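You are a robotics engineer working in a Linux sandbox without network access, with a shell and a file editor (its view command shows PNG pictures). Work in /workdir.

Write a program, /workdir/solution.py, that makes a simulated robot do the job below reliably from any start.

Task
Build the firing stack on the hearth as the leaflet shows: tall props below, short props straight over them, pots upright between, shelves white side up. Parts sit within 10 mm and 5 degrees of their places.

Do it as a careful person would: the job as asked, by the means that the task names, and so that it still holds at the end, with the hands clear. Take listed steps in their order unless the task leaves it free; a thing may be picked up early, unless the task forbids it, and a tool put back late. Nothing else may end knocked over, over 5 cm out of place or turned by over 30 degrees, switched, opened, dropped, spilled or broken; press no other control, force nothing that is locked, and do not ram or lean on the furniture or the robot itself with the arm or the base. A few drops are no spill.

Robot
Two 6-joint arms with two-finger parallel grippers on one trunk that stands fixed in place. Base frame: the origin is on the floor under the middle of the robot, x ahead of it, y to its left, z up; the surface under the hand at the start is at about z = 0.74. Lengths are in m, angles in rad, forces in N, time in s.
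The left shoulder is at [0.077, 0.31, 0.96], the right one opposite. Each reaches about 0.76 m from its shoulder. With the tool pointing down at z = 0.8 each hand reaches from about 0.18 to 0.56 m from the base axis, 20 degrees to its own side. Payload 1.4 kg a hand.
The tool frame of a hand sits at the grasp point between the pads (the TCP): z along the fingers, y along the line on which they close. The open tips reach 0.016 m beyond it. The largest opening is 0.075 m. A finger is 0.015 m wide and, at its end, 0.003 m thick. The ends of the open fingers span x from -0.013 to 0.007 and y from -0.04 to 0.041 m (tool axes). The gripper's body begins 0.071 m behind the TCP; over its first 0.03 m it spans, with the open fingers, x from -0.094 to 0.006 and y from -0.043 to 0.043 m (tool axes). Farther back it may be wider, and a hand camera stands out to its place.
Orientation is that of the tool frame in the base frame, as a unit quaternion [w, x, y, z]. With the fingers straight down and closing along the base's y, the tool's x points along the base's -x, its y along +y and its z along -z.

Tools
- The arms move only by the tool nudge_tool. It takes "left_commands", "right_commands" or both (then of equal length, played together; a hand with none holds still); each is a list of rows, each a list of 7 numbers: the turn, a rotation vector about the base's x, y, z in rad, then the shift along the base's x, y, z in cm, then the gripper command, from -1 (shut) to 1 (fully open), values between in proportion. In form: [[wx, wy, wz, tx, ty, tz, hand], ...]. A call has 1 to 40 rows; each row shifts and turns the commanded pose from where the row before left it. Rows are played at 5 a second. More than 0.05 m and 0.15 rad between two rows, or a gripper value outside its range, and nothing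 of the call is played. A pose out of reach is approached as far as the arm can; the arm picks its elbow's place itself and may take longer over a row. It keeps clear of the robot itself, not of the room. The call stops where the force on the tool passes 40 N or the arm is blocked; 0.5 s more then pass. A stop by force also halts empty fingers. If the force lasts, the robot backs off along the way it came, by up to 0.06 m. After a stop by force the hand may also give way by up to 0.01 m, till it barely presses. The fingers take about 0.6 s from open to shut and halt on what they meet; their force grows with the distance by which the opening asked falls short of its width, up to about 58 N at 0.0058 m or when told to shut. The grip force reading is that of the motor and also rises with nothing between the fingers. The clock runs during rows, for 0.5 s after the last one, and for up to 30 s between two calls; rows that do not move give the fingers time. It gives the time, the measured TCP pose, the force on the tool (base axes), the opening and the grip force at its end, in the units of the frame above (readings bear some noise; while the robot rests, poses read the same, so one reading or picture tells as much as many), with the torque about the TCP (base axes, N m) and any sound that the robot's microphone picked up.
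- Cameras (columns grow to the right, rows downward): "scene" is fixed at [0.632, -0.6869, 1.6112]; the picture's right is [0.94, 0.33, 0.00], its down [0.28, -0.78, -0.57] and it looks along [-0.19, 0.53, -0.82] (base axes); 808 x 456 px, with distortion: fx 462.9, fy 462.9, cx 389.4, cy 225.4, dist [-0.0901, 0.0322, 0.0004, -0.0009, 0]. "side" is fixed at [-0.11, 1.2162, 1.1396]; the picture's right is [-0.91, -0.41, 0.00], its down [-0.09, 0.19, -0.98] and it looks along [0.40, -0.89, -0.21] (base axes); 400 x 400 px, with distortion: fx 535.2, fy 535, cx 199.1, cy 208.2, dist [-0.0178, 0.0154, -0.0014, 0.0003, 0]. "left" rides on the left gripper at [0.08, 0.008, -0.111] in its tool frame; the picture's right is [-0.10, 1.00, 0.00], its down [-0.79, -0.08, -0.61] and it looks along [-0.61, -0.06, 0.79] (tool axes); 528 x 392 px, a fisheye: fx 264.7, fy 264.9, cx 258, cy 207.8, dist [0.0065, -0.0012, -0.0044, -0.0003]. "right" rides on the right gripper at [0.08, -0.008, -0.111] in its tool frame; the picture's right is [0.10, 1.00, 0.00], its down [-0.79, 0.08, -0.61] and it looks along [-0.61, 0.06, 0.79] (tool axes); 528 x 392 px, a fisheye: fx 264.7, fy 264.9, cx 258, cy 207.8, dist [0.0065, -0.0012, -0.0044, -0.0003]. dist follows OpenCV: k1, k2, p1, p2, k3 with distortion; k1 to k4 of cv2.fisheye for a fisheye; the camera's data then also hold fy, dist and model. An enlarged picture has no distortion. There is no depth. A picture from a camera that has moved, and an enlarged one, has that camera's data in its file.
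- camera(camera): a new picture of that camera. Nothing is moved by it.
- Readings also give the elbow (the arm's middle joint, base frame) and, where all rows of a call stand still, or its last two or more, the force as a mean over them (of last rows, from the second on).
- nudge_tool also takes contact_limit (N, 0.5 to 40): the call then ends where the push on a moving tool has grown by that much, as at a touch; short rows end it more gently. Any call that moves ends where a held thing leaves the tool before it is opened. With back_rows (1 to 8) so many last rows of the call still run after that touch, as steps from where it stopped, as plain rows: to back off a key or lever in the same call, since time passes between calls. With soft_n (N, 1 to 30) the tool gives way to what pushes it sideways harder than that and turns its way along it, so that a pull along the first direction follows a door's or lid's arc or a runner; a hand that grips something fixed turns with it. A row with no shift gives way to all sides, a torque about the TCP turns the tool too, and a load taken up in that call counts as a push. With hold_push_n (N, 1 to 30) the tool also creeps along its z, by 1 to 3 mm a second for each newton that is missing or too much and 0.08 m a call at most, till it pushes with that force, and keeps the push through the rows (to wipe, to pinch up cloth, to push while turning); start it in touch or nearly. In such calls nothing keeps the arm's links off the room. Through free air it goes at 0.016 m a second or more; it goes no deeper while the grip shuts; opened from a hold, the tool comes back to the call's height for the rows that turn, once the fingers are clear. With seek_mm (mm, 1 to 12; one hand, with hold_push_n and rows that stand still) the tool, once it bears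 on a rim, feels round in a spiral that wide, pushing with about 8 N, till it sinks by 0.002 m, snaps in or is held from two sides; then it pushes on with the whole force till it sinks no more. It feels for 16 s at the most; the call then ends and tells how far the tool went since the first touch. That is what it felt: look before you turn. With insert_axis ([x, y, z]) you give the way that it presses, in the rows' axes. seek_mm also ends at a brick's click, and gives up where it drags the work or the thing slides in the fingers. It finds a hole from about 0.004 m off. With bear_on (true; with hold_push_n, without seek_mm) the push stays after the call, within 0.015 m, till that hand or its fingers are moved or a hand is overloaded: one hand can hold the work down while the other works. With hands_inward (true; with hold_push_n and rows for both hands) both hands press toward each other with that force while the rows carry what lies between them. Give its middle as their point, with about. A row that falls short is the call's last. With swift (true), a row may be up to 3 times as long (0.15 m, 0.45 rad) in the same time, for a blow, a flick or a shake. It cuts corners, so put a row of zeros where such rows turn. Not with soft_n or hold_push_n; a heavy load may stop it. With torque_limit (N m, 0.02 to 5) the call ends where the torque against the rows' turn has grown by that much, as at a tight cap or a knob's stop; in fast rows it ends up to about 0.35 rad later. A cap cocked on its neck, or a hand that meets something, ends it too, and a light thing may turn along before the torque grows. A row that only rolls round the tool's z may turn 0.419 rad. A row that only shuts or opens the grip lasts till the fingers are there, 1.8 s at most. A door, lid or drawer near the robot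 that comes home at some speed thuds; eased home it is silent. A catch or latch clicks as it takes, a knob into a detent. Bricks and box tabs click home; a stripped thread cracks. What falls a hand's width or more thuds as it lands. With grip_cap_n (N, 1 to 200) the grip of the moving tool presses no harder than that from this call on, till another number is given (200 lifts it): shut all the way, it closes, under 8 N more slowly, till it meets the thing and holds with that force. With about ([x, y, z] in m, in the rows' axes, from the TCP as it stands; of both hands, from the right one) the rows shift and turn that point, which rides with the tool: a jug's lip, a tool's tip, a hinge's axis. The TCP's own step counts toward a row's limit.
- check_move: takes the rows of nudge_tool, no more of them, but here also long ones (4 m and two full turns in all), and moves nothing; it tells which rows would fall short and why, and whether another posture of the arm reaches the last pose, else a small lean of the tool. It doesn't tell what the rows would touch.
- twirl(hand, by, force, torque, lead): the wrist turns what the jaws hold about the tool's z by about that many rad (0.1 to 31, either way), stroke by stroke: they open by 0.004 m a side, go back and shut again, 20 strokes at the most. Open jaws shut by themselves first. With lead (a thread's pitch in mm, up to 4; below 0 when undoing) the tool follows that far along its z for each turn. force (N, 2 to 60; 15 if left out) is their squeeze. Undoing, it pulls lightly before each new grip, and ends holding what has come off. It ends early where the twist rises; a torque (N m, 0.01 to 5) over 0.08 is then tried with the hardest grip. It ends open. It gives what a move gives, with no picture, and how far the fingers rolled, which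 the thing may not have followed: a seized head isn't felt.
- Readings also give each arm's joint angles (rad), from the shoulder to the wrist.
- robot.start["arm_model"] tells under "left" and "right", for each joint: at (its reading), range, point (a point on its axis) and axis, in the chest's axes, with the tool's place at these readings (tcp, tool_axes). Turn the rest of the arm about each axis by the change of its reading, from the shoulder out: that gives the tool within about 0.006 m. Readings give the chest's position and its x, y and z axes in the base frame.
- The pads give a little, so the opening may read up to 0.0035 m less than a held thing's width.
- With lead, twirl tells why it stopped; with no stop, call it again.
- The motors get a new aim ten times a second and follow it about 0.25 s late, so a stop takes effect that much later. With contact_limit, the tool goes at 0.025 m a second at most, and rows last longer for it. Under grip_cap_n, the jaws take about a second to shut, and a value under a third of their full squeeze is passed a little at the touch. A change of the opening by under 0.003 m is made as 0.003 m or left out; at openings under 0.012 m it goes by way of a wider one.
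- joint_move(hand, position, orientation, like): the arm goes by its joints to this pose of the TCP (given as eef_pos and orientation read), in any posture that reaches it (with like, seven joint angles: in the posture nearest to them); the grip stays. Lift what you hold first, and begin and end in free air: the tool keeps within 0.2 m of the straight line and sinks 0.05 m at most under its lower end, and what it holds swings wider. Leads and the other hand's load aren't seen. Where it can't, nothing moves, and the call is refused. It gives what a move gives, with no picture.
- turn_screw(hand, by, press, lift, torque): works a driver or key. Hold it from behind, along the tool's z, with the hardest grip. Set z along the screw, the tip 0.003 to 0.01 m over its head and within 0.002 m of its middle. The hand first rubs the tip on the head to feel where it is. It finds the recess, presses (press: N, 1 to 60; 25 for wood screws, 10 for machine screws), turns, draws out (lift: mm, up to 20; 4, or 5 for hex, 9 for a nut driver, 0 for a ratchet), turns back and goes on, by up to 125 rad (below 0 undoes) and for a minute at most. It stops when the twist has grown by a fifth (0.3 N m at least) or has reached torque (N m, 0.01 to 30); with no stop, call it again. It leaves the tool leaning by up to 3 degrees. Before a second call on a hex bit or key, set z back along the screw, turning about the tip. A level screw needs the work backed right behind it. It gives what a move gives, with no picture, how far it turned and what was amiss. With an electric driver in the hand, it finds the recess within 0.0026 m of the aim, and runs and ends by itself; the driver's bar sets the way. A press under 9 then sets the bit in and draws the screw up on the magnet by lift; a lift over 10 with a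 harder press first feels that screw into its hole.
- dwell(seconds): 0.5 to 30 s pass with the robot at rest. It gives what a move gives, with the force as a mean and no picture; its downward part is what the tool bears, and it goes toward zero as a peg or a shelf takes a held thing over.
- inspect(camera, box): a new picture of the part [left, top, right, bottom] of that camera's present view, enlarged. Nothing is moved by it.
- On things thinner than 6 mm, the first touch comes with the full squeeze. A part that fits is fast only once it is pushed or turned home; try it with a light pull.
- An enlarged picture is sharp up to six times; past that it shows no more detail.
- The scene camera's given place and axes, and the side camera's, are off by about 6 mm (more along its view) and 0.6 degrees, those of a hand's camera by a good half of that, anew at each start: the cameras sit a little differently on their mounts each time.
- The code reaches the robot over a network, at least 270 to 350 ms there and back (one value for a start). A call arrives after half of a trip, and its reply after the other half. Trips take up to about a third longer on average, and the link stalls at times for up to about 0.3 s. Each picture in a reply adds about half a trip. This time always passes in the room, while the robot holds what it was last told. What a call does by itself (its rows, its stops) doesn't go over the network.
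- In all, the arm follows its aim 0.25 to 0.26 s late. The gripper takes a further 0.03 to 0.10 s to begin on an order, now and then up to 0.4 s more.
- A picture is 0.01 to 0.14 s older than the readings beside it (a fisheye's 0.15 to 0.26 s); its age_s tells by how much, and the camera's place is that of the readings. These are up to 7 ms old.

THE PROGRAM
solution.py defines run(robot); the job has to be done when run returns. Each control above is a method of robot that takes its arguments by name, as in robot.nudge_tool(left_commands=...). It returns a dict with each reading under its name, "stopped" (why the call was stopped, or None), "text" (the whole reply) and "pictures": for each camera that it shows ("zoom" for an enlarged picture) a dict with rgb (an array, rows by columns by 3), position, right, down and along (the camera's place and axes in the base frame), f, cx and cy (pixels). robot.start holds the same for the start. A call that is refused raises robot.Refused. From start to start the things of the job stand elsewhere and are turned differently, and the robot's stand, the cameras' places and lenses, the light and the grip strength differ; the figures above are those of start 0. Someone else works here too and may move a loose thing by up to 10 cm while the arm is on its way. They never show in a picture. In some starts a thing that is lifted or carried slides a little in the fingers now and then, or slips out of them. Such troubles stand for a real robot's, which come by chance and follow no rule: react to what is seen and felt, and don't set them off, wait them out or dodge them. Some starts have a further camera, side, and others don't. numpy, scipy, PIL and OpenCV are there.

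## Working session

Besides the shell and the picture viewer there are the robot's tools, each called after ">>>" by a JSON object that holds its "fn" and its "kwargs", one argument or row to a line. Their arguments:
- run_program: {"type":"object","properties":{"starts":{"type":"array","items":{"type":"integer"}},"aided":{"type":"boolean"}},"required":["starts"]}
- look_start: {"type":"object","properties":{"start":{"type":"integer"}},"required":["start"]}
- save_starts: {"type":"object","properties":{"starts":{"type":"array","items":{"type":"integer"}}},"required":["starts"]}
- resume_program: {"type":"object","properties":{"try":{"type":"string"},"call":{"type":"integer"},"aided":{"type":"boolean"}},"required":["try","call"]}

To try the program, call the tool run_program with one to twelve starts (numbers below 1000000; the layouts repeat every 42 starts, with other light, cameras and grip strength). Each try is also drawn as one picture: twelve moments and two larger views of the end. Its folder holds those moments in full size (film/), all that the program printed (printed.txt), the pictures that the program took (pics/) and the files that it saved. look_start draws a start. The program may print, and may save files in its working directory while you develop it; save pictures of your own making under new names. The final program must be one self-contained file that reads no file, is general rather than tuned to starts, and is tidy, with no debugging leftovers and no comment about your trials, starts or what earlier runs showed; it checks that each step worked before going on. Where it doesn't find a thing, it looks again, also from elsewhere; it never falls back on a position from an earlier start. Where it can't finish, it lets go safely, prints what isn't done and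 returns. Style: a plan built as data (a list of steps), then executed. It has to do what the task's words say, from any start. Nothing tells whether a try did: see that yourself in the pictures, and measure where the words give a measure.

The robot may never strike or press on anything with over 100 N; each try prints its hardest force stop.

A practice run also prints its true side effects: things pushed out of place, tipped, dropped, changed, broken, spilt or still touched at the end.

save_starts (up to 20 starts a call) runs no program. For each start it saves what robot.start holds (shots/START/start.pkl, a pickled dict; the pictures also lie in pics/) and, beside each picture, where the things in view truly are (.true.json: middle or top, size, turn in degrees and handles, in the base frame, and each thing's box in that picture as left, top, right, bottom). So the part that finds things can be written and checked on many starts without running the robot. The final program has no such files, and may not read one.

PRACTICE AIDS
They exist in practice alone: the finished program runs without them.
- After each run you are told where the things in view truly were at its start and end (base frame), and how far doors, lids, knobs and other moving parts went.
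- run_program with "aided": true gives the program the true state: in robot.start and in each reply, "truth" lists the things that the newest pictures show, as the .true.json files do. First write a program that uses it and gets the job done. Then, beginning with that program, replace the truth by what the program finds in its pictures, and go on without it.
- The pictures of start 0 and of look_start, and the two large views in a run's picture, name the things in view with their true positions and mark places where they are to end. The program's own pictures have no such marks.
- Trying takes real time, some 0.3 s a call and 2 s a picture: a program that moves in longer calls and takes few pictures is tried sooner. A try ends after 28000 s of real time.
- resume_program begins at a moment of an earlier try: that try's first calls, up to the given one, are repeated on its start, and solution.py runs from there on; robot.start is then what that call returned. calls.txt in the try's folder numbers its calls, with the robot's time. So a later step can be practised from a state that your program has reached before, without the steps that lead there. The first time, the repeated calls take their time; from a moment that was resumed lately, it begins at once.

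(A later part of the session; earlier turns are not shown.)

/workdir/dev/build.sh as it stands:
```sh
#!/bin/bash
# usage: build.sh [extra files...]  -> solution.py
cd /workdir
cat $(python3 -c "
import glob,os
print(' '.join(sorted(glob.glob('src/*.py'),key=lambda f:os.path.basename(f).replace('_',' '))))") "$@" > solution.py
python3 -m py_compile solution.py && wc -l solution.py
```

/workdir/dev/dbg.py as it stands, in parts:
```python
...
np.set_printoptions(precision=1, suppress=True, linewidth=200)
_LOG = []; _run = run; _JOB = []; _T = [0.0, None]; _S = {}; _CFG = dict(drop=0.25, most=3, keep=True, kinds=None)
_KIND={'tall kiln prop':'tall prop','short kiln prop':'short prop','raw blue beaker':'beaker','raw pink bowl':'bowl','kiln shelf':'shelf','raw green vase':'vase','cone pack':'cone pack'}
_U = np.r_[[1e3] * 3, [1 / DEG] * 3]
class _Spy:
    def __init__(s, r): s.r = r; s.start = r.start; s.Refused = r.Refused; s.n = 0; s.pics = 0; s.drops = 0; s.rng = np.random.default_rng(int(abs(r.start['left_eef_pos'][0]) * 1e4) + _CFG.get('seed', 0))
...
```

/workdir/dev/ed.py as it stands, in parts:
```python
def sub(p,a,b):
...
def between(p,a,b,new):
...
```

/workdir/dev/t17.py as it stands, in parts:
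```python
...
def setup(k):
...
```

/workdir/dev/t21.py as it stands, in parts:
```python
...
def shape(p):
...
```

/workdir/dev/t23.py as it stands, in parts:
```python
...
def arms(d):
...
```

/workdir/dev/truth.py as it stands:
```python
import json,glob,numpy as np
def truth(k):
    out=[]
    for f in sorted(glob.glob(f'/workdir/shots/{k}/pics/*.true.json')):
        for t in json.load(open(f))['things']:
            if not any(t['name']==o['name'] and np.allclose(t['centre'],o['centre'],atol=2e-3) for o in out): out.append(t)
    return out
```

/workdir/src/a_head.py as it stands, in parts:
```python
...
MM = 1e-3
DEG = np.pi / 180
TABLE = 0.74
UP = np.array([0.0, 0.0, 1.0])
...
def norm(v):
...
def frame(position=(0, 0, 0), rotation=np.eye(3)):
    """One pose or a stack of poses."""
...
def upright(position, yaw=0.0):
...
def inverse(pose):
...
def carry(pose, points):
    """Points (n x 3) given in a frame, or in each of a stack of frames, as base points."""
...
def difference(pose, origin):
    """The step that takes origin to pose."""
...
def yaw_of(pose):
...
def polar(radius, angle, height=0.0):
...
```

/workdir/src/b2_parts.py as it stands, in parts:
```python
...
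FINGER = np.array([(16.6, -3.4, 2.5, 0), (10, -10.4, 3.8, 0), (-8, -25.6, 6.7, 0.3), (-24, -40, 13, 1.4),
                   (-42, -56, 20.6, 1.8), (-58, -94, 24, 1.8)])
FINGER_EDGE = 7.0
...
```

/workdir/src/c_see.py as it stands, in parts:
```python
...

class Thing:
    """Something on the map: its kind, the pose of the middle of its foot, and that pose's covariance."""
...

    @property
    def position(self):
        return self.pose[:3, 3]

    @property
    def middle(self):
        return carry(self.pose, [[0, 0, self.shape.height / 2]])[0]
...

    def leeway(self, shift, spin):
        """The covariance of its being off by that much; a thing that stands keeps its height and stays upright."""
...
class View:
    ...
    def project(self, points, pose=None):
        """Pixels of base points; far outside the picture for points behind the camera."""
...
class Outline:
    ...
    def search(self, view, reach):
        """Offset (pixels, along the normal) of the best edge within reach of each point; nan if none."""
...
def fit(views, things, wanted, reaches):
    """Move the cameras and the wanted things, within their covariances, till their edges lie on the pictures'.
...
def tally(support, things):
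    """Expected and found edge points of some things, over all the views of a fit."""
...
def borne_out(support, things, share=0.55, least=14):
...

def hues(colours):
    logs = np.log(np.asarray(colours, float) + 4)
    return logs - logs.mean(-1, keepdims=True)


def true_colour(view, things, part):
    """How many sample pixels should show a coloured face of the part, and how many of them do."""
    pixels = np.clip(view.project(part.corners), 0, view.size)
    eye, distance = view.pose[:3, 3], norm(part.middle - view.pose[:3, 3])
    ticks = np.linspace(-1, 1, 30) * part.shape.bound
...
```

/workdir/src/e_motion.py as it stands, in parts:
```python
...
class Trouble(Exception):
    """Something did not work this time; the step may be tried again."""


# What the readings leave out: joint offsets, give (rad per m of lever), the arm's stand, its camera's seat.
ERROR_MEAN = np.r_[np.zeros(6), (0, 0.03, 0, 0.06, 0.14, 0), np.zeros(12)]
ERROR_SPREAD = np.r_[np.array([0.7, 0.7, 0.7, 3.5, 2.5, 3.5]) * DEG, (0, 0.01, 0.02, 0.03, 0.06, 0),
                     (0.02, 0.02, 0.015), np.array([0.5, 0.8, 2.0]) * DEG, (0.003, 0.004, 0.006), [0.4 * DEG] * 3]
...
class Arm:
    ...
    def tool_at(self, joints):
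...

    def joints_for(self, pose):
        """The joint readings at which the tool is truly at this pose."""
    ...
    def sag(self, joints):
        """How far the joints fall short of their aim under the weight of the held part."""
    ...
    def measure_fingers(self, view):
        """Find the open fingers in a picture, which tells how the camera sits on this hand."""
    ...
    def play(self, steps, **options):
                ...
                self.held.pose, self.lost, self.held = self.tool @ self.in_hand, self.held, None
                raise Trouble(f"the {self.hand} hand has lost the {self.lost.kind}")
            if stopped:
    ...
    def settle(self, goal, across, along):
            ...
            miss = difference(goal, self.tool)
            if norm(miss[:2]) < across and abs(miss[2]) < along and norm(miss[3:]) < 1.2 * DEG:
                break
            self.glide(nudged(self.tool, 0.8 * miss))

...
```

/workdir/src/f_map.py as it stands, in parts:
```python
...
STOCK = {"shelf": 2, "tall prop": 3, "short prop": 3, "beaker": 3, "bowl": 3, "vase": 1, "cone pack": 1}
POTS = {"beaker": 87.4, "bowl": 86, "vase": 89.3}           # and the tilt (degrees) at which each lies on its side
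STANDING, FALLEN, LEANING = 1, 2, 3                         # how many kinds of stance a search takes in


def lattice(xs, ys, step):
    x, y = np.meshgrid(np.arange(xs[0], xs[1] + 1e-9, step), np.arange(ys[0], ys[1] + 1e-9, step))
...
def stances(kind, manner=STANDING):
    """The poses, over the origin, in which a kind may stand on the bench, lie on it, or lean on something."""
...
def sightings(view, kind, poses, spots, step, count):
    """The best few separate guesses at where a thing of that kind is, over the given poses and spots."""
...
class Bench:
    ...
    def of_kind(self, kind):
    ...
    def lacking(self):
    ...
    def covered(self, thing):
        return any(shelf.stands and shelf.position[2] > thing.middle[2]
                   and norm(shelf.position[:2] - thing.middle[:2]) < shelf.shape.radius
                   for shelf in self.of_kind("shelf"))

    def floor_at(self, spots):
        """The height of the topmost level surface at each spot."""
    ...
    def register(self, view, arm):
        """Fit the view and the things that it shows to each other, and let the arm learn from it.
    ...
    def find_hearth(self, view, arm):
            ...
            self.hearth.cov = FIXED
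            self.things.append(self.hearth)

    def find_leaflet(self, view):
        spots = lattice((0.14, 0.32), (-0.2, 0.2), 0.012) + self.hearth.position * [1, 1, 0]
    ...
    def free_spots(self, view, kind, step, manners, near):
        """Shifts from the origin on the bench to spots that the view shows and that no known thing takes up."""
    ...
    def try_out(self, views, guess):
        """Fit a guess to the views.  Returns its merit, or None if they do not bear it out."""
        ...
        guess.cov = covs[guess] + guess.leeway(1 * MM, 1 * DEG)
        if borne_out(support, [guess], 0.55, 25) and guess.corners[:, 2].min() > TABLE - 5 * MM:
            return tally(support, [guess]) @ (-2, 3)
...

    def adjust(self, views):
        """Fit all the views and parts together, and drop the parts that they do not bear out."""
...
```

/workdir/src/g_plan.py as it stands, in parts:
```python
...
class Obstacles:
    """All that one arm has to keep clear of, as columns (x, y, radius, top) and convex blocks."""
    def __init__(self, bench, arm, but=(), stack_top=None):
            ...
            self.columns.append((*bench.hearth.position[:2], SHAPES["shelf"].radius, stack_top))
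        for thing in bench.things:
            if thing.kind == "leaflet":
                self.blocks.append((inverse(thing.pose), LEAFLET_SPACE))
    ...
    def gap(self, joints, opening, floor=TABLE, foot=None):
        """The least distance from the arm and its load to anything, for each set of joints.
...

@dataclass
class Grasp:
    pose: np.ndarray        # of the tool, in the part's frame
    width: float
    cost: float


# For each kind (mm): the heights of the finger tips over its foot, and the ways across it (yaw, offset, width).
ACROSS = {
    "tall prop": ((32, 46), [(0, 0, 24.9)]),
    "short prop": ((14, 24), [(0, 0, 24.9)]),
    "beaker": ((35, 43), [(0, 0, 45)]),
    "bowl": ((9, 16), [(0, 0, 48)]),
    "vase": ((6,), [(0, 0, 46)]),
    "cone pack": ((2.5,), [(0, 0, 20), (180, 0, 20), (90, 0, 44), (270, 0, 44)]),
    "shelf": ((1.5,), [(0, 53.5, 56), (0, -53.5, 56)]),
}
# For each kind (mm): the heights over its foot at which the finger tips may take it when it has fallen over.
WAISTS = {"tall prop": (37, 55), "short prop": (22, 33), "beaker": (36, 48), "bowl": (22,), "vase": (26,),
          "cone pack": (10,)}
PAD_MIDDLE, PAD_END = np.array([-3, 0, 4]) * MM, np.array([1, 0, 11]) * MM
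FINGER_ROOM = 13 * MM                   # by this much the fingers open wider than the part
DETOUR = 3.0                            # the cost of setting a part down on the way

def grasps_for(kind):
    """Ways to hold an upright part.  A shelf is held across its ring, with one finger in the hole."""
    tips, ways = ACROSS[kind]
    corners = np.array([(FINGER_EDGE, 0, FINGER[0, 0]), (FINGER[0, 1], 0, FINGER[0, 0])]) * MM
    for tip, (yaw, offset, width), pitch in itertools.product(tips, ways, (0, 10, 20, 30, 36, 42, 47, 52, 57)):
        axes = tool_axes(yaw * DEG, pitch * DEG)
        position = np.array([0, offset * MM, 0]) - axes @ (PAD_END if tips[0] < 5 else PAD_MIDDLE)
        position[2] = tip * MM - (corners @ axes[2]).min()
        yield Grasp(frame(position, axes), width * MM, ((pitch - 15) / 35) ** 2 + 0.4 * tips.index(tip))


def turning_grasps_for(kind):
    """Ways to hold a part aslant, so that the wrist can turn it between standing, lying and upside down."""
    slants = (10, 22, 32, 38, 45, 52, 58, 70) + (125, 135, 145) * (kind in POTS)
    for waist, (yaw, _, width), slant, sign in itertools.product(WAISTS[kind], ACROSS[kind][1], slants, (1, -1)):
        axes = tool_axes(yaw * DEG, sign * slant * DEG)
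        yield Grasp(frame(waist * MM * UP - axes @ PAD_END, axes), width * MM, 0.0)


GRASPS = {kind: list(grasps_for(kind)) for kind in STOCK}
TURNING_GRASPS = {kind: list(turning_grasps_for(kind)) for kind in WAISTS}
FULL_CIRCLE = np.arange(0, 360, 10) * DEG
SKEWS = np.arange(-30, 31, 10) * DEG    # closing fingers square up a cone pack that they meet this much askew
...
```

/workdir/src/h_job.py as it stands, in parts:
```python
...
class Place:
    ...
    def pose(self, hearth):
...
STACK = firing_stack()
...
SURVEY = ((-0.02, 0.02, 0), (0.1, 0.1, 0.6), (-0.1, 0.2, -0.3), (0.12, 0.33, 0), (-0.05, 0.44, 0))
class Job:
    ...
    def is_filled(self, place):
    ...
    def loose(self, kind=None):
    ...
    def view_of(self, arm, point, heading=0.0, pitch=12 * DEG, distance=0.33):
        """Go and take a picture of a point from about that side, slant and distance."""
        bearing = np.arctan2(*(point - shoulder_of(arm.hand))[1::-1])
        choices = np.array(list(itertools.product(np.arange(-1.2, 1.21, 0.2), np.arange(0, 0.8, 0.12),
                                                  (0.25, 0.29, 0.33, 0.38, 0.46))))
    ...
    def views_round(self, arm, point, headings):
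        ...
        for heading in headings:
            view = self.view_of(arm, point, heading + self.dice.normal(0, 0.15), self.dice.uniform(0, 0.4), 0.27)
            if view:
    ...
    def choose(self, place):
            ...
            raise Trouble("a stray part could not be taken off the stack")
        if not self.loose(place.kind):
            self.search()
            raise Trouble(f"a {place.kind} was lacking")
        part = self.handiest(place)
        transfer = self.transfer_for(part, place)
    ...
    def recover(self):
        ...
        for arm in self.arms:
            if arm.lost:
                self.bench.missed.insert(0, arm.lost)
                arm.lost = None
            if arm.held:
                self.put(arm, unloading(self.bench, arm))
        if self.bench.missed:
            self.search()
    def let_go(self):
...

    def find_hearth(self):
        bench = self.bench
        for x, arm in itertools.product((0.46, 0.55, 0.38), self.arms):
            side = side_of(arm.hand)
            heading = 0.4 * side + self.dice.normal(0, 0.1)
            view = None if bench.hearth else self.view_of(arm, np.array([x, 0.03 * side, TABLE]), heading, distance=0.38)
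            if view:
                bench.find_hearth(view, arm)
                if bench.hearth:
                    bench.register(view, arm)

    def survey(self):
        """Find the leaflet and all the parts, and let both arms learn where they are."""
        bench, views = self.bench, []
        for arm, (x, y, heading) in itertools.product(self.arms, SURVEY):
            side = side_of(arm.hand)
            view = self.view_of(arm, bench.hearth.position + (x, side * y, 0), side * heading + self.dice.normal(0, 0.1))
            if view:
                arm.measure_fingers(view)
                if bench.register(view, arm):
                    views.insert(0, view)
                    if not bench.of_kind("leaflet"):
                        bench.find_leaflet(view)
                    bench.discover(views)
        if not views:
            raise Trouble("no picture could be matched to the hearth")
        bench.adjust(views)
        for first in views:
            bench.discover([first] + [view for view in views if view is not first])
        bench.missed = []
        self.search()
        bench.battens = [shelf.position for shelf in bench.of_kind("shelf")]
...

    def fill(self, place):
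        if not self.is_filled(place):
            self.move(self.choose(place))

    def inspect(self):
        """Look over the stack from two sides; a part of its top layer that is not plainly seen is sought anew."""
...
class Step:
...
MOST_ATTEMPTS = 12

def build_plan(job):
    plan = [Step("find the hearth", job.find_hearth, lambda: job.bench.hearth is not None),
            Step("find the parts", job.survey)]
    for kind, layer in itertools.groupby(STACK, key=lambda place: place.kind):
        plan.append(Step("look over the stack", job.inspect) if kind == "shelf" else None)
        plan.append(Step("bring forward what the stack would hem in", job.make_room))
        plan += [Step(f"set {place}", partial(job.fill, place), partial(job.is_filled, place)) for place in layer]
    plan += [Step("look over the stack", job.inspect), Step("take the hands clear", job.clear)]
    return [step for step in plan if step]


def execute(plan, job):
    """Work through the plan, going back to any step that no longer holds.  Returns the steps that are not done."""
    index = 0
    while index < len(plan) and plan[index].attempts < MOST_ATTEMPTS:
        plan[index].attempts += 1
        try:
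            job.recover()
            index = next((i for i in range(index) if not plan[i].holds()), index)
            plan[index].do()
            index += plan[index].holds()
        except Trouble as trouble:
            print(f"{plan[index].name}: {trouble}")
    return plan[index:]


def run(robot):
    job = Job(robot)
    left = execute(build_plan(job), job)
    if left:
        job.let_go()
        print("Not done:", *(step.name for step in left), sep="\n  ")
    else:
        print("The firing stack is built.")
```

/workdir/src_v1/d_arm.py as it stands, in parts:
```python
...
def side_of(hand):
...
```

```bash
cd /workdir; cat dev/t17.py; cat dev/lib.py; ls -la pics/ov.png shots/36 shots/36/pics 2>/dev/null | head -30
```

```text
from lib import *
H=np.load('hearths.npy')
def setup(k):
    J=Job(Replay(k));B=J.bench;B.hearth=Thing('hearth',upright([H[k,1],H[k,2],TABLE]));B.things=[B.hearth]+true_things(truth(k))
    B.things.append(Thing('leaflet',pickle.load(open('leaflets.pkl','rb')).get(k,upright([H[k,1]+.25,H[k,2]+.05,TABLE]))))
    B.battens=[s.position for s in B.of_kind('shelf')]
    for a in J.arms:a.joints=resting(a.hand)
    J.search=lambda:None
    return J
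def do(J,m,out,tag):
    a=m.arm;goal=m.part.pose@m.hold;B=J.bench
    for o in J.arms:
        if o is not a:o.joints=resting(o.hand)
    O=Obstacles(B,a,but=[m.part]);g=[O.gap(a.joints_for(p)[None],m.opening,foot=carry(z,m.part.shape.corners)[:,2].min())[0]*1e3 for p,z in ((goal,m.part.pose),(m.end@m.grasp.pose,m.end))]
    rr=''
    try:
        L=Obstacles(B,a).route(goal,m.opening);a.joints=a.joints_for(goal);a.held=m.part;a.in_hand=inverse(m.grasp.pose);B.things.remove(m.part)
        L=Obstacles(B,a).route(m.end@m.grasp.pose,m.grasp.width)
    except Trouble as e: rr=' NOROUTE%d'%bool(a.held)
    if a.held: B.things.append(m.part)
    a.held=None;a.joints=a.joints_for(m.end@m.grasp.pose);m.part.pose=m.end
    if not tag and m.end[2,3]<0.77: tag='RELAY '
    pit=lambda T:(180-tilt_of(T)/DEG)*np.sign(1e-9-T[2,0])
    if tag or rr or min(g)<5: out.append(f"{tag}{m.part.kind}{a.hand[0].upper()} p{pit(goal):.0f}/{pit(m.end@m.grasp.pose):.0f} g{g[0]:.0f}/{g[1]:.0f} c{m.cost:.0f}{rr}")
if __name__=='__main__':
  for k in map(int,sys.argv[1:]):
    J=setup(k);out=[];t0=time.time();last=None
    for pl in STACK:
        if not J.loose(pl.kind): out.append('none '+pl.kind);continue
        try:
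            if pl.kind!=last:
                for _ in range(3):
                    m=J.hemmed_in()
                    if not m:break
                    do(J,m,out,'EARLY ')
            last=pl.kind
            for _ in range(4):
                do(J,J.choose(pl),out,'')
                if J.is_filled(pl):break
            else: out.append('FAIL loop')
        except Trouble as e: out.append('FAIL '+str(e))
    print(k,'%.0fs'%(time.time()-t0),' | '.join(out),flush=True)
import sys,os,glob,pickle,json,time
sys.path.insert(0,'/workdir/dev')
from truth import truth
from sheet import sheet
for _f in sorted(glob.glob('/workdir/src/*.py'),key=lambda f:os.path.basename(f).replace('_',' ')):
    exec(compile(open(_f).read(),_f,'exec'),globals())
np.set_printoptions(precision=4,suppress=True,linewidth=170)
KIND={'tall kiln prop':'tall prop','short kiln prop':'short prop','raw blue beaker':'beaker','raw pink bowl':'bowl','kiln shelf':'shelf','raw green vase':'vase','cone pack':'cone pack'}
def true_things(T,s=0.0004):
    return [Thing(KIND[t['name']],upright([*t['centre'][:2],t['foot_top_z'][0]],t['yaw']*DEG),spread(s,s,1e-5,1e-5,1e-5,0.01)) for t in T]
def add_hand(view,hand,opening=0.075):
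    sgn=1 if hand=='left' else -1
    R=np.array([[-0.0975*sgn,0.9952,0],[0,0,0],[-0.609,-0.06*sgn,0.7908]]);R[1]=np.cross(R[2],R[0])
    M=frame([0.08,0.008*sgn,-0.111],Rotation.from_matrix(R.T).as_matrix())
    t=Thing('hand',view.pose@inverse(M),shape=hand_shape(opening));view.riders.append(t);return t
def overlay(view,things,wanted=None,scale=2,reach=2):
    im=cv2.resize(np.clip(view.image,0,255).astype(np.uint8),None,fx=scale,fy=scale,interpolation=cv2.INTER_CUBIC)
    o=Outline(view,things,wanted if wanted is not None else things)
    if len(o.points):
        m=o.search(view,reach)
        for p,e in zip(o.pixels,m):
            cv2.circle(im,tuple(np.round(((p+.5)*scale-.5)*16).astype(int)),14,(0,255,0) if abs(e)<1.3 else (255,0,0),-1,cv2.LINE_AA,4)
    return im
def start(k): return pickle.load(open(f'/workdir/shots/{k}/start.pkl','rb'))

class Replay:
    def __init__(s,k): s.start=start(k);s.next=None
    def camera(s,camera): return s.next

def load(run):
    p=glob.glob(f'/workdir/runs/{run}*/log.pkl')[0]
    return pickle.load(open(p,'rb'))
def looks(L):
    out=[];last=None
    for n,k,r in L:
        if n in('camera','inspect'): last=r
        if n=='view': out.append((last,k))
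    return out
def rebuild(last,k):
    v=View(list(last['pictures'].values())[0]);v.pose=k['pose']
    things=[Thing(a,b) for a,b in k['things']]
    v.riders=[Thing('hand',v.pose@inverse(k['mount']),shape=hand_shape(k['width']))]
    if k['held']: v.riders.append(Thing(*k['held']))
    return v,things
def save(name,im): cv2.imwrite('/workdir/pics/'+name,im[...,::-1])
def zooms(L):
    """(plain picture, view record, zoom picture, in_hand prior, truth)"""
    out=[];cam=None
    for n,k,r in L:
        if n=='camera': cam=r
        if n=='view': rec=k
        if n=='inspect': z=r
        if n=='zoom': out.append((cam,rec,z,k['in_hand']))
    return out
def zoom_view(cam,rec,z):
    v,things=rebuild(cam,rec);w=View(z['pictures']['zoom']);w.pose=v.pose@inverse(v.given)@w.given;w.riders=v.riders
    return v,w,things
-rw-r--r-- 1 agent agent 582663 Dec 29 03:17 pics/ov.png

shots/36:
total 2780
drwxr-xr-x  3 agent agent    4096 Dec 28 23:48 .
drwxr-xr-x 42 agent agent    4096 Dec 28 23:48 ..
drwxr-xr-x  2 agent agent    4096 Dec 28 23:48 pics
-rw-r--r--  1 agent agent 2832704 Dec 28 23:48 start.pkl

shots/36/pics:
total 1304
drwxr-xr-x 2 agent agent   4096 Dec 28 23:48 .
drwxr-xr-x 3 agent agent   4096 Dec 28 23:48 ..
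-rw-r--r-- 1 agent agent    274 Jan  1  1970 000_left.json
-rw-r--r-- 1 agent agent 287066 Jan  1  1970 000_left.png
-rw-r--r-- 1 agent agent   2764 Jan  1  1970 000_left.true.json
-rw-r--r-- 1 agent agent    276 Jan  1  1970 000_right.json
-rw-r--r-- 1 agent agent 273932 Jan  1  1970 000_right.png
-rw-r--r-- 1 agent agent   2691 Jan  1  1970 000_right.true.json
-rw-r--r-- 1 agent agent    275 Jan  1  1970 000_scene.json
-rw-r--r-- 1 agent agent 506145 Jan  1  1970 000_scene.png
-rw-r--r-- 1 agent agent   2810 Jan  1  1970 000_scene.true.json
-rw-r--r-- 1 agent agent    278 Jan  1  1970 000_side.json
-rw-r--r-- 1 agent agent 220111 Jan  1  1970 000_side.png
-rw-r--r-- 1 agent agent   2806 Jan  1  1970 000_side.true.json
```

View /workdir/pics/ov.png

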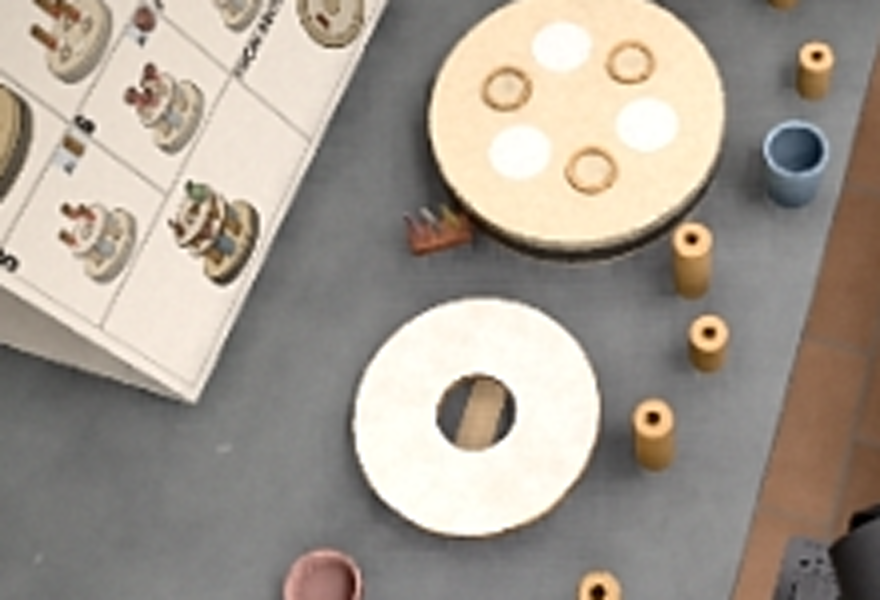

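```bash
cd /workdir/dev; cat > t37.py <<'E'
from t17 import *
J=setup(36);B=J.bench;part=B.of_kind('cone pack')[0];a=J.arms[0]
O=Obstacles(B,a,but=[part])
corners = np.array([(FINGER_EDGE, 0, FINGER[0, 0]), (FINGER[0, 1], 0, FINGER[0, 0])]) * MM
res=[]
for off,roll,pitch,skew in itertools.product((-8,0,8,12),(-12,-8,0,8,12),(20,25,30,33,36,42),(-30,-20,-10,0)):
    axes=tool_axes(0,pitch*DEG,roll*DEG)
    op=20*MM+FINGER_ROOM+48*MM*abs(np.sin(skew*DEG))
    pos=np.array([off*MM,0,0])-axes@PAD_END
    pos[2]=1.5*MM-(corners@axes[2]).min()+abs(axes[2,1])*op/2
    T=part.pose@upright((0,0,0),skew*DEG)@frame(pos,axes)
    j=a.joints_for(T[None]);g=O.gap(j,op,foot=TABLE)[0]
    res.append((min(g*1e3,room(j)[0]*100),off,roll,pitch,skew,g*1e3,room(j)[0]))
res.sort(reverse=True)
print(yaw_of(part.pose)/DEG)
for r in res[:30]:print(np.round(r,2))
E
python3 t37.py
```

```text
33.0
[  3.27  12.   -12.    30.     0.     3.27   0.05]
[  1.79  12.   -12.    33.     0.     1.79   0.13]
[ 0.92 12.   -8.   33.    0.    0.92  0.02]
[ -0.54   8.   -12.    30.     0.    -0.54   0.08]
[ -1.07  12.   -12.    30.   -10.    -1.07   0.06]
[ -1.35   8.   -12.    30.   -10.    -1.35   0.09]
[-1.92 12.   -8.   36.    0.   -1.92  0.11]
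[-1.97  8.   -8.   33.    0.   -1.97  0.05]
[ -2.01   8.   -12.    33.     0.    -2.01   0.15]
[ -2.41  12.   -12.    33.   -10.    -2.41   0.15]
[ -2.45   8.   -12.    33.   -10.    -2.45   0.17]
[ -2.79  12.   -12.    36.     0.    -2.79   0.19]
[ -3.3   12.   -12.    30.   -20.    -3.3    0.04]
[-3.32  8.   -8.   36.    0.   -3.32  0.13]
[ -3.38  12.    -8.    33.   -10.    -3.38   0.08]
[ -3.41   8.   -12.    36.     0.    -3.41   0.21]
[ -3.86   8.   -12.    36.   -10.    -3.86   0.23]
[ -3.86  12.   -12.    36.   -10.    -3.86   0.21]
[ -3.88   8.    -8.    30.   -10.    -3.88  -0.01]
[ -4.19   0.   -12.    30.     0.    -4.19   0.13]
[ -4.32  12.   -12.    33.   -20.    -4.32   0.14]
[ -4.5    0.   -12.    25.     0.    -2.16  -0.05]
[ -4.64  12.    -8.    30.   -20.    -3.81  -0.05]
[ -4.66  12.    -8.    36.   -10.    -4.66   0.16]
[ -4.77  12.    -8.    33.   -20.    -4.77   0.1 ]
[-4.89  0.   -8.   30.    0.   -4.89  0.01]
[ -5.13   8.    -8.    33.   -10.    -5.13   0.11]
[ -5.29  12.   -12.    36.   -20.    -5.29   0.21]
[ -5.34   0.   -12.    33.     0.    -5.34   0.19]
[ -5.68  12.    -8.    36.   -20.    -5.68   0.18]
```

```bash
cd /workdir/dev; cat > t37.py <<'E'
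from t17 import *
J=setup(36);B=J.bench;part=B.of_kind('cone pack')[0];a=J.arms[0]
O=Obstacles(B,a,but=[part])
corners = np.array([(FINGER_EDGE, 0, FINGER[0, 0]), (FINGER[0, 1], 0, FINGER[0, 0])]) * MM
for tip in (6,13,17,21,25,29):
  res=[]
  for off,roll,pitch,skew in itertools.product((0,8,14),(-10,0),(20,25,30,33,36,42,47),(-40,-30,-20,-10,0)):
    axes=tool_axes(0,pitch*DEG,roll*DEG)
    op=(20 if tip<12 else 9)*MM+FINGER_ROOM+48*MM*abs(np.sin(skew*DEG))
    pos=np.array([off*MM,0,0])-axes@PAD_END
    pos[2]=tip*MM-(corners@axes[2]).min()
    T=part.pose@upright((0,0,0),skew*DEG)@frame(pos,axes)
    j=a.joints_for(T[None]);g=O.gap(j,op,foot=TABLE)[0]
    res.append((min(g*1e3,room(j)[0]*100),off,roll,pitch,skew,g*1e3,room(j)[0]))
  res.sort(reverse=True)
  print('tip',tip)
  for r in res[:3]+[r for r in res if r[2]==0][:3]:print(np.round(r,2))
E
python3 t37.py; grep -h "cone pack" ../runs/01[567]*/log.txt | grep -v SURVEY | grep -v found | head -60
```

```text
tip 6
[  3.71  14.   -10.    33.     0.     3.71   0.07]
[ -0.11  14.   -10.    36.     0.    -0.11   0.14]
[ -0.57   8.   -10.    30.     0.    -0.57   0.02]
[ -7.77   8.     0.    36.   -10.    -7.77  -0.01]
[ -7.77  14.     0.    36.   -20.    -7.77   0.05]
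[ -8.33   8.     0.    33.   -20.    -8.33  -0.04]
tip 13
[  6.77  14.   -10.    33.     0.     6.77   0.07]
[  5.02  14.   -10.    36.     0.     5.02   0.14]
[  4.23  14.   -10.    33.   -10.     4.23   0.1 ]
[ -1.01  14.     0.    36.   -20.    -1.01   0.04]
[ -1.53   8.     0.    36.   -10.    -0.77  -0.02]
[ -5.04   8.     0.    33.   -20.    -5.04  -0.05]
tip 17
[  7.61  14.   -10.    36.     0.     7.61   0.14]
[  6.48  14.   -10.    33.     0.     9.41   0.06]
[  6.03  14.   -10.    33.   -10.     6.03   0.1 ]
[ -1.01  14.     0.    36.   -20.    -1.01   0.04]
[ -1.94  14.     0.    42.   -10.    -1.94   0.14]
[-1.94  8.    0.   42.    0.   -1.94  0.04]
tip 21
[ 10.04  14.   -10.    36.     0.    10.04   0.14]
[  8.15  14.   -10.    33.   -10.     8.15   0.09]
[  6.86   8.   -10.    33.     0.     6.86   0.1 ]
[  2.06  14.     0.    42.   -10.     2.06   0.14]
[ 2.06  8.    0.   42.    0.    2.06  0.03]
[  1.56  14.     0.    36.   -20.     1.56   0.04]
tip 25
[ 12.24  14.   -10.    36.     0.    12.24   0.13]
[  9.38  14.   -10.    36.   -10.     9.38   0.17]
[  9.12  14.   -10.    33.   -10.    10.4    0.09]
[  4.62  14.     0.    42.   -10.     4.62   0.13]
[  3.31  14.     0.    36.   -20.     3.31   0.03]
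[ 3.    8.    0.   42.    0.    4.06  0.03]
tip 29
[ 13.17  14.   -10.    36.     0.    14.84   0.13]
[ 11.52  14.   -10.    36.   -10.    11.52   0.17]
[ 10.23   8.   -10.    36.     0.    10.23   0.16]
[  8.07  14.     0.    42.   -10.     8.07   0.13]
[  3.84   8.     0.    42.   -10.     3.84   0.16]
[  3.77  14.     0.    42.   -20.     3.77   0.2 ]
TAKE cone pack left pitch 20/20 tilt 0/0 cost 1.2 at [376.8 493.3 740. ] cpu 164
   confirm cone pack [128 110] rel [ -9.7 423.3  -0. ] err[ 0.3 -0.7 -0. ] tilt 0.0/0 yaw -23/-23.0
   confirm cone pack [145 123] rel [ -9.8 423.2  -0. ] err[ 0.2 -0.8 -0. ] tilt 0.0/0 yaw -23/-23.0
   confirm cone pack [163 130] rel [  0.5  54.4 180. ] err[-0.5  0.4  0. ] tilt 0.0/0 yaw 1/0.0
DONE cone pack off [ 0.6  0.4  0.   0.  -0.   0.6]
TAKE cone pack left pitch 36/36 tilt 0/0 cost 1.7 at [434.8  20.7 740. ] cpu 159
   confirm cone pack [115  78] rel [-98.5  85.9   0. ] err[ 0.5 -0.1  0. ] tilt 0.0/0 yaw -42/-43.0
   confirm cone pack [130  91] rel [-98.4  86.    0. ] err[ 0.6 -0.   0. ] tilt 0.0/0 yaw -42/-43.0
   confirm cone pack [135  93] rel [  0.6  53.2 180. ] err[0.6 0.2 0. ] tilt 0.0/0 yaw 0/0.0
DONE cone pack off [ 0.7 -0.8  0.   0.   0.   0.1]
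  set a cone pack at 90 degrees, 140 mm over the hearth
TAKE cone pack left pitch 20/20 tilt 0/0 cost 1.1 at [438.4 510.2 740. ] cpu 131
   confirm cone pack [131 115] rel [  8.7 477.8   0. ] err[ 0.7 -0.2  0. ] tilt 0.0/0 yaw 6/6.0
   confirm cone pack [157 133] rel [  8.6 477.7   0. ] err[ 0.6 -0.3  0. ] tilt 0.0/0 yaw 6/6.0
   confirm cone pack [152 116] rel [ -1.5  52.7 180. ] err[ 0.5 -0.3  0. ] tilt 0.0/0 yaw 0/0.0
DONE cone pack off [-1.6 -1.3  0.   0.  -0.   0.2]
```

```bash
cd /workdir; cat dev/ed.py; cat > /tmp/e.py <<'E'
import sys; sys.path.insert(0,'dev')
from ed import *
p='src/g_plan.py'
between(p,'# For each kind (mm): the heights of the finger tips','# For each kind (mm): the heights over its foot at which','''@dataclass
class Way:
    """A way for the fingers to lie across a part (mm and degrees)."""
    width: float
    yaw: float = 0
    ahead: float = 0
    aside: float = 0
    lean: float = 0


# A shelf is held across its ring, with one finger in the hole.  A cone pack is held by its pat; where it
# stands close behind something, by the pat's far end, with the hand leaning to one side.
WAYS = {
    "tall prop": [Way(24.9)], "short prop": [Way(24.9)], "beaker": [Way(45)], "bowl": [Way(48)], "vase": [Way(46)],
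    "shelf": [Way(56, aside=53.5), Way(56, aside=-53.5)],
    "cone pack": [Way(20, 0), Way(20, 180), Way(44, 90), Way(44, 270)]
    + [Way(20, yaw, ahead=15, lean=lean) for yaw in (0, 180) for lean in (-14, -10, 10, 14)],
}
# For each kind (mm): the heights of the finger tips over its foot when it stands, the better one first.
TIPS = {"tall prop": (32, 46), "short prop": (14, 24), "beaker": (35, 43), "bowl": (9, 16), "vase": (6,),
        "cone pack": (2.5,), "shelf": (1.5,)}
''')
between(p,'def grasps_for(kind):','GRASPS = {kind','''def grasps_for(kind):
    """Poses in which to hold an upright part."""
    tips = TIPS[kind]
    corners = np.array([(FINGER_EDGE, 0, FINGER[0, 0]), (FINGER[0, 1], 0, FINGER[0, 0])]) * MM
    for tip, way, pitch in itertools.product(tips, WAYS[kind], (0, 10, 20, 28, 33, 37, 42, 47, 52, 57)):
        axes = tool_axes(way.yaw * DEG, pitch * DEG, way.lean * DEG)
        position = polar(way.ahead * MM, way.yaw * DEG) + (0, way.aside * MM, 0)
        position -= axes @ (PAD_END if tips[0] < 5 else PAD_MIDDLE)
        position[2] = (tip + abs(axes[2, 1]) * way.width / 2) * MM - (corners @ axes[2]).min()
        cost = ((pitch - 15) / 35) ** 2 + 0.4 * tips.index(tip) + 0.35 * abs(way.lean)
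        yield Grasp(frame(position, axes), way.width * MM, cost)


def turning_grasps_for(kind):
    """Poses in which to hold a part aslant, so that the wrist can turn it between standing, lying and upside down."""
    slants = (10, 22, 32, 38, 45, 52, 58, 70) + (125, 135, 145) * (kind in POTS)
    for waist, way, slant, sign in itertools.product(WAISTS[kind], WAYS[kind][:4], slants, (1, -1)):
        axes = tool_axes(way.yaw * DEG, sign * slant * DEG)
        yield Grasp(frame(waist * MM * UP - axes @ PAD_END, axes), way.width * MM, 0.0)


''')
sub(p,'# For each kind (mm): the heights over its foot at which the finger tips may take it when it has fallen over.','# The same for a part that has fallen over, measured along its axis.')
E
python3 /tmp/e.py; cd dev; python3 t17.py 36 3 11
```

```text
def sub(p,a,b):
    p='/workdir/'+p;s=open(p).read();assert s.count(a)==1,(p,s.count(a),a);open(p,'w').write(s.replace(a,b))
def between(p,a,b,new):
    p='/workdir/'+p;s=open(p).read();i=s.index(a);j=s.index(b,i) if b else len(s);open(p,'w').write(s[:i]+new+s[j:])
36 13s EARLY cone packL p36/36 g4/5 c11
3 10s EARLY cone packL p20/20 g4/8 c5
11 8s short propR p42/42 g3/20 c4
```

```bash
cd /workdir; cat > /tmp/e.py <<'E'
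import sys; sys.path.insert(0,'dev')
from ed import *
p='src/c_see.py'
sub(p,'''    pixels = np.clip(view.project(part.corners), 0, view.size)
    eye, distance''','''    eye, distance''')
sub(p,'''    def leeway(self, shift, spin):''','''    def pierces(self, other):
        """Whether its axis runs into the other thing, so that both cannot be there."""
        axis = carry(inverse(other.pose) @ self.pose, np.outer(np.linspace(0.15, 0.85, 8), UP) * self.shape.height)
        reach = other.shape.radius + min(self.shape.radius, other.shape.radius) / 2
        return np.any((norm(axis[:, :2]) < reach) & (axis[:, 2] > 0) & (axis[:, 2] < other.shape.height))

    def leeway(self, shift, spin):''')
sub(p,'''def hues(colours):
    logs = np.log(np.asarray(colours, float) + 4)
    return logs - logs.mean(-1, keepdims=True)


''','')
sub(p,'''class Thing:''','''def hues(colours):
    logs = np.log(np.asarray(colours, float) + 4)
    return logs - logs.mean(-1, keepdims=True)


class Thing:''')

p='src/f_map.py'
sub(p,'''        return any(shelf.stands and shelf.position[2] > thing.middle[2]
                   and norm(shelf.position[:2] - thing.middle[:2]) < shelf.shape.radius
                   for shelf in self.of_kind("shelf"))''','''        return any(shelf.kind == "shelf" and shelf.stands and shelf.position[2] > thing.middle[2]
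                   and norm(shelf.position[:2] - thing.middle[:2]) < shelf.shape.radius
                   for shelf in self.things + self.missed)''')
between(p,'        if borne_out(support, [guess], 0.55, 25) and guess.corners','    def adjust(','''        edge_share, colour_share = (0.55, 0) if guess.stands else PROOF_OF_FALL.get(guess.kind, (0.55, 0.6))
        if not borne_out(support, [guess], edge_share, 25) or guess.corners[:, 2].min() < TABLE - 5 * MM:
            return None
        if colour_share:
            shown, matching = np.sum([true_colour(view, self.things, guess) for view in views], 0)
            if matching < colour_share * shown:
                return None
        return tally(support, [guess]) @ (-2, 3) + guess.stands * 0.15 * tally(support, [guess])[1]

    def guesses(self, view, manners, near):
        """Where the lacking parts may be, by this view: as they were last known, shifted, or on any free spot."""
        for part in self.missed:
            yield Thing(part.kind, part.pose, part.leeway(4 * MM, 0.1))
            yield from sightings(view, part.kind, part.pose[None], lattice((-0.1, 0.1), (-0.1, 0.1), 5 * MM), 5 * MM, 2)
        for kind in self.lacking():
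            step = {"shelf": 8 * MM, "cone pack": 5 * MM}.get(kind, 4 * MM)
            spots = self.free_spots(view, kind, step, manners, near)
            for manner in range(STANDING, manners + 1):
                count = STOCK[kind] + 2 if manner == STANDING else 10
                yield from sightings(view, kind, stances(kind, manner), spots, step, count)

    def discover(self, views, manners=STANDING, near=None):
        """Add to the map the lacking parts that the first view shows and that all the views bear out."""
        merits = {guess: self.try_out(views, guess) for guess in self.guesses(views[0], manners, near)}
        added = []
        for guess in sorted((guess for guess in merits if merits[guess] is not None), key=merits.get, reverse=True):
            apart = not any(guess.pierces(part) or part.pierces(guess) for part in self.parts)
            if apart and (manners == STANDING or guess.kind in self.lacking()):
                if borne_out(fit(views, self.things + [guess], [guess], [2])[0], [guess], 0.55, 25):
                    added.append(guess)
                    self.things.append(guess)
        return added

''')
sub(p,'''STANDING, FALLEN, LEANING = 1, 2, 3                         # how many kinds of stance a search takes in
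''','''STANDING, FALLEN, LEANING = 1, 2, 3                         # how many kinds of stance a search takes in
# The shares of edges and of colour that a fallen part has to show; a batten looks much like a lying prop.
PROOF_OF_FALL = {"tall prop": (0.67, 0.75), "short prop": (0.67, 0.75), "shelf": (0.55, 0)}
''')

p='src/g_plan.py'
sub(p,"        for thing in bench.things:\n            if thing.kind == \"leaflet\"","        for thing in bench.things + bench.missed:\n            if thing.kind == \"leaflet\"")

p='src/e_motion.py'
sub(p,'''            if norm(miss[:2]) < across and abs(miss[2]) < along and norm(miss[3:]) < 1.2 * DEG:
                break
''','''            there = norm(miss[:2]) < across and abs(miss[2]) < along and norm(miss[3:]) < 1.2 * DEG
            if there or self.lag > 18 * MM:
                break
''')
sub(p,'''    def joints_for(self, pose):''','''    @property
    def lag(self):
        """How far the tool is from where its motors aim; it grows when the tool presses on something."""
        return norm(difference(self.tool_at(self.aim + self.sag(self.joints)), self.tool)[:3])

    def joints_for(self, pose):''')
sub(p,'''raise Trouble(f"the {self.hand} hand has lost the {self.lost.kind}")''','''raise Trouble(f"the {self.lost.kind} is not in the {self.hand} hand")''')
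sub(p,'''    """Something did not work this time; the step may be tried again."""
''','''    """Something did not work this time; the step may be tried again."""


class Hopeless(Exception):
    """The job cannot be finished."""
''')

p='src/h_job.py'
sub(p,'''        if not self.loose(place.kind):
            self.search()
            raise Trouble(f"a {place.kind} was lacking")
''','''        if not self.loose(place.kind):
            raise Hopeless(f"no further {place.kind} was found")
''')
sub(p,'''    def fill(self, place):
        if not self.is_filled(place):''','''    def fill(self, place):
        for _ in range(3):
            if not self.is_filled(place) and not self.loose(place.kind):
                self.search()
        if not self.is_filled(place):''')
sub(p,'''            if arm.lost:
                self.bench.missed.insert(0, arm.lost)
                arm.lost = None
''','''            if arm.lost:
                part, arm.lost = arm.lost, None
                floor = min(self.bench.floor_at(part.middle[None])[0], part.position[2])
                part.pose = upright(np.r_[part.middle[:2], floor], yaw_of(part.pose))
                self.bench.missed.insert(0, part)
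''')
between(p,'    def find_hearth(self):','        if not views:\n','''    def find_hearth(self):
        for x, arm in itertools.product((0.46, 0.55, 0.38), self.arms):
            side = side_of(arm.hand)
            view = self.view_of(arm, np.array([x, 0.03 * side, TABLE]), 0.4 * side, distance=0.38)
            if view and self.bench.find_hearth(view, arm):
                self.bench.register(view, arm)
                return

    def find_leaflet(self):
        """Unless the survey has shown it, look for the leaflet behind the hearth, so as to keep clear of it."""
        for y, arm in itertools.product((0.05, 0.2), self.arms):
            if not self.bench.of_kind("leaflet"):
                point = self.bench.hearth.position + (0.2, y * side_of(arm.hand), 0)
                view = self.view_of(arm, point, pitch=35 * DEG, distance=0.42)
                if view and self.bench.register(view, arm):
                    self.bench.find_leaflet(view)

    def survey(self):
        """Find all the parts, and let both arms learn where they are."""
        bench, views = self.bench, []
        for arm, (x, y, heading) in itertools.product(self.arms, SURVEY):
            side = side_of(arm.hand)
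            view = self.view_of(arm, bench.hearth.position + (x, side * y, 0), side * heading)
            if view:
                arm.measure_fingers(view)
                if bench.register(view, arm):
                    views.insert(0, view)
                    if not bench.of_kind("leaflet"):
                        bench.find_leaflet(view)
                    bench.discover(views)
''')
sub(p,'''        bearing = np.arctan2(*(point - shoulder_of(arm.hand))[1::-1])
''','''        bearing = np.arctan2(*(point - shoulder_of(arm.hand))[1::-1]) + self.dice.normal(0, 0.1)
''')
sub(p,"heading + self.dice.normal(0, 0.15), self.dice.uniform(0, 0.4), 0.27)","heading, self.dice.uniform(0, 0.4), 0.27)")
between(p,'def build_plan(job):',None,'''def build_plan(job):
    plan = [Step("find the hearth", job.find_hearth, lambda: job.bench.hearth is not None),
            Step("find the parts", job.survey),
            Step("find the leaflet", job.find_leaflet)]
    for kind, layer in itertools.groupby(STACK, key=lambda place: place.kind):
        if kind == "shelf":
            plan.append(Step("look over what the shelf is to cover", job.inspect))
        plan.append(Step("bring forward what the stack would hem in", job.make_room))
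        plan += [Step(f"set {place}", partial(job.fill, place), partial(job.is_filled, place)) for place in layer]
    return plan + [Step("look over the finished stack", job.inspect), Step("take the hands clear", job.clear)]


def execute(plan, job):
    """Work through the plan, going back to any step that no longer holds.  Returns the steps that are not done."""
    index = 0
    while index < len(plan) and plan[index].attempts < MOST_ATTEMPTS:
        plan[index].attempts += 1
        try:
            job.recover()
            index = next((i for i in range(index) if not plan[i].holds()), index)
            plan[index].do()
            index += plan[index].holds()
        except Exception as trouble:
            print(f"{plan[index].name}: {trouble}")
            if isinstance(trouble, Hopeless):
                break
    return plan[index:]


def run(robot):
    job = Job(robot)
    left = execute(build_plan(job), job)
    if left:
        job.let_go()
        print("Not done:", *(step.name for step in left), sep="\\n  ")
    else:
        print("The firing stack is built.")
''')
p='src/f_map.py'
sub(p,'''            self.things.append(self.hearth)
''','''            self.things.append(self.hearth)
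        return self.hearth
''')
E
python3 /tmp/e.py; cat dev/sum.py; grep -c "" runs/017*/log.txt; grep -h SURVEY runs/01[567]*/log.txt
```

```text
import sys,re,glob
for f in sorted(glob.glob(f'/workdir/runs/{sys.argv[1]}*/printed.txt')):
    g=glob.glob(f.replace('printed.txt','**/log.txt'),recursive=True)
    name=f.split('/')[-2];f=g[0] if g else f
    print('==',name);cur='';worst=0;odd=False
    for l in open(f):
        if l.startswith('TAKE'):
            cur=l.strip();m=re.search(r'tilt (\d+)/(\d+)',l);odd=int(m[1])+int(m[2])>0
            if odd: print('  ',cur[:130])
        elif l.startswith('PUT'):
            if float(l.strip('PUT []\n').split()[2])<770 and not odd: print('  ',cur.split(' at ')[0],'-> bench',l[4:].strip())
        elif l.startswith('   load'):
            m=re.search(r'slid \[(.*?)\](?: err\[(.*?)\] tilt (.*?)/(\d+))?',l);s=[float(x) for x in m[1].split()]
            e=[float(x) for x in (m[2] or '0').split()]
            if max(map(abs,s))>3 or max(map(abs,e))>3.5 or m[3] and abs(float(m[3])-int(m[4]))>3: print('    ',cur.split(' pitch')[0][5:],l.strip())
        elif l.startswith('DONE'):
            o=[float(x) for x in re.search(r'\[(.*?)\]',l)[1].split()];d=(o[0]**2+o[1]**2)**.5;worst=max(worst,d)
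            if d>3.5 or abs(o[5])>2.5: print('    ',l.strip())
        elif l.startswith('SURVEY'):
            if 'lacking []' not in l or 'leaflet []' in l: print('  >',l[:200])
        elif l.startswith('END'): print('  ',l.strip(),'worst %.1f'%worst)
        elif not l.startswith(' ') and not l.startswith('The firing'): print('  >',l.strip()[:230])
runs/017_start15/log.txt:807
runs/017_start16/log.txt:886
runs/017_start17/log.txt:903
runs/017_start18/log.txt:819
SURVEY lacking [] hearth [386.9  70.4 740. ] 0.0 leaflet [(array([169.2,  20.4,   0. ]), -2)] mounts [-1.2 -1.9  5.8] [-0.1  0.9  2.1]
SURVEY lacking [] hearth [533.4 -65.7 740. ] 0.0 leaflet [(array([ 243.5, -111. ,    0. ]), 12)] mounts [ 2.9  1.7 -1.7] [-2.3 -1.5  4.1]
SURVEY lacking [] hearth [487.1 -36.7 740. ] 0.1 leaflet [(array([196.1, -41.4,   0. ]), 0)] mounts [-3.1  0.5  3. ] [ 1.  -1.4  1.3]
SURVEY lacking [] hearth [429.5  32.3 740. ] -0.1 leaflet [(array([219.5,  10.9,   0. ]), 3)] mounts [-3.4 -2.1  6. ] [ 4.3 -4.  -1.3]
```

```bash
cd /workdir; cat > /tmp/e.py <<'E'
import sys; sys.path.insert(0,'dev')
from ed import *
sub('dev/dbg.py','drop=0.25','drop=0')
sub('dev/dbg.py','class _Spy:','''import builtins
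def print(*a, **k):
    builtins.print(*a, **k)
    e = sys.exc_info()[1]
    if e is not None and not isinstance(e, (Trouble, Hopeless)): builtins.print('CRASH', traceback.format_exc().replace('\\n', '\\n!'))
class _Spy:''')
E
python3 /tmp/e.py; dev/build.sh dev/dbg.py; cd dev; python3 t17.py 1 10
```

```text
1993 solution.py
1 8s vaseR p52/52 g5/16 c4
10 7s RELAY beakerR p20/20 g35/35 c1 | vaseR p52/52 g5/16 c5
```

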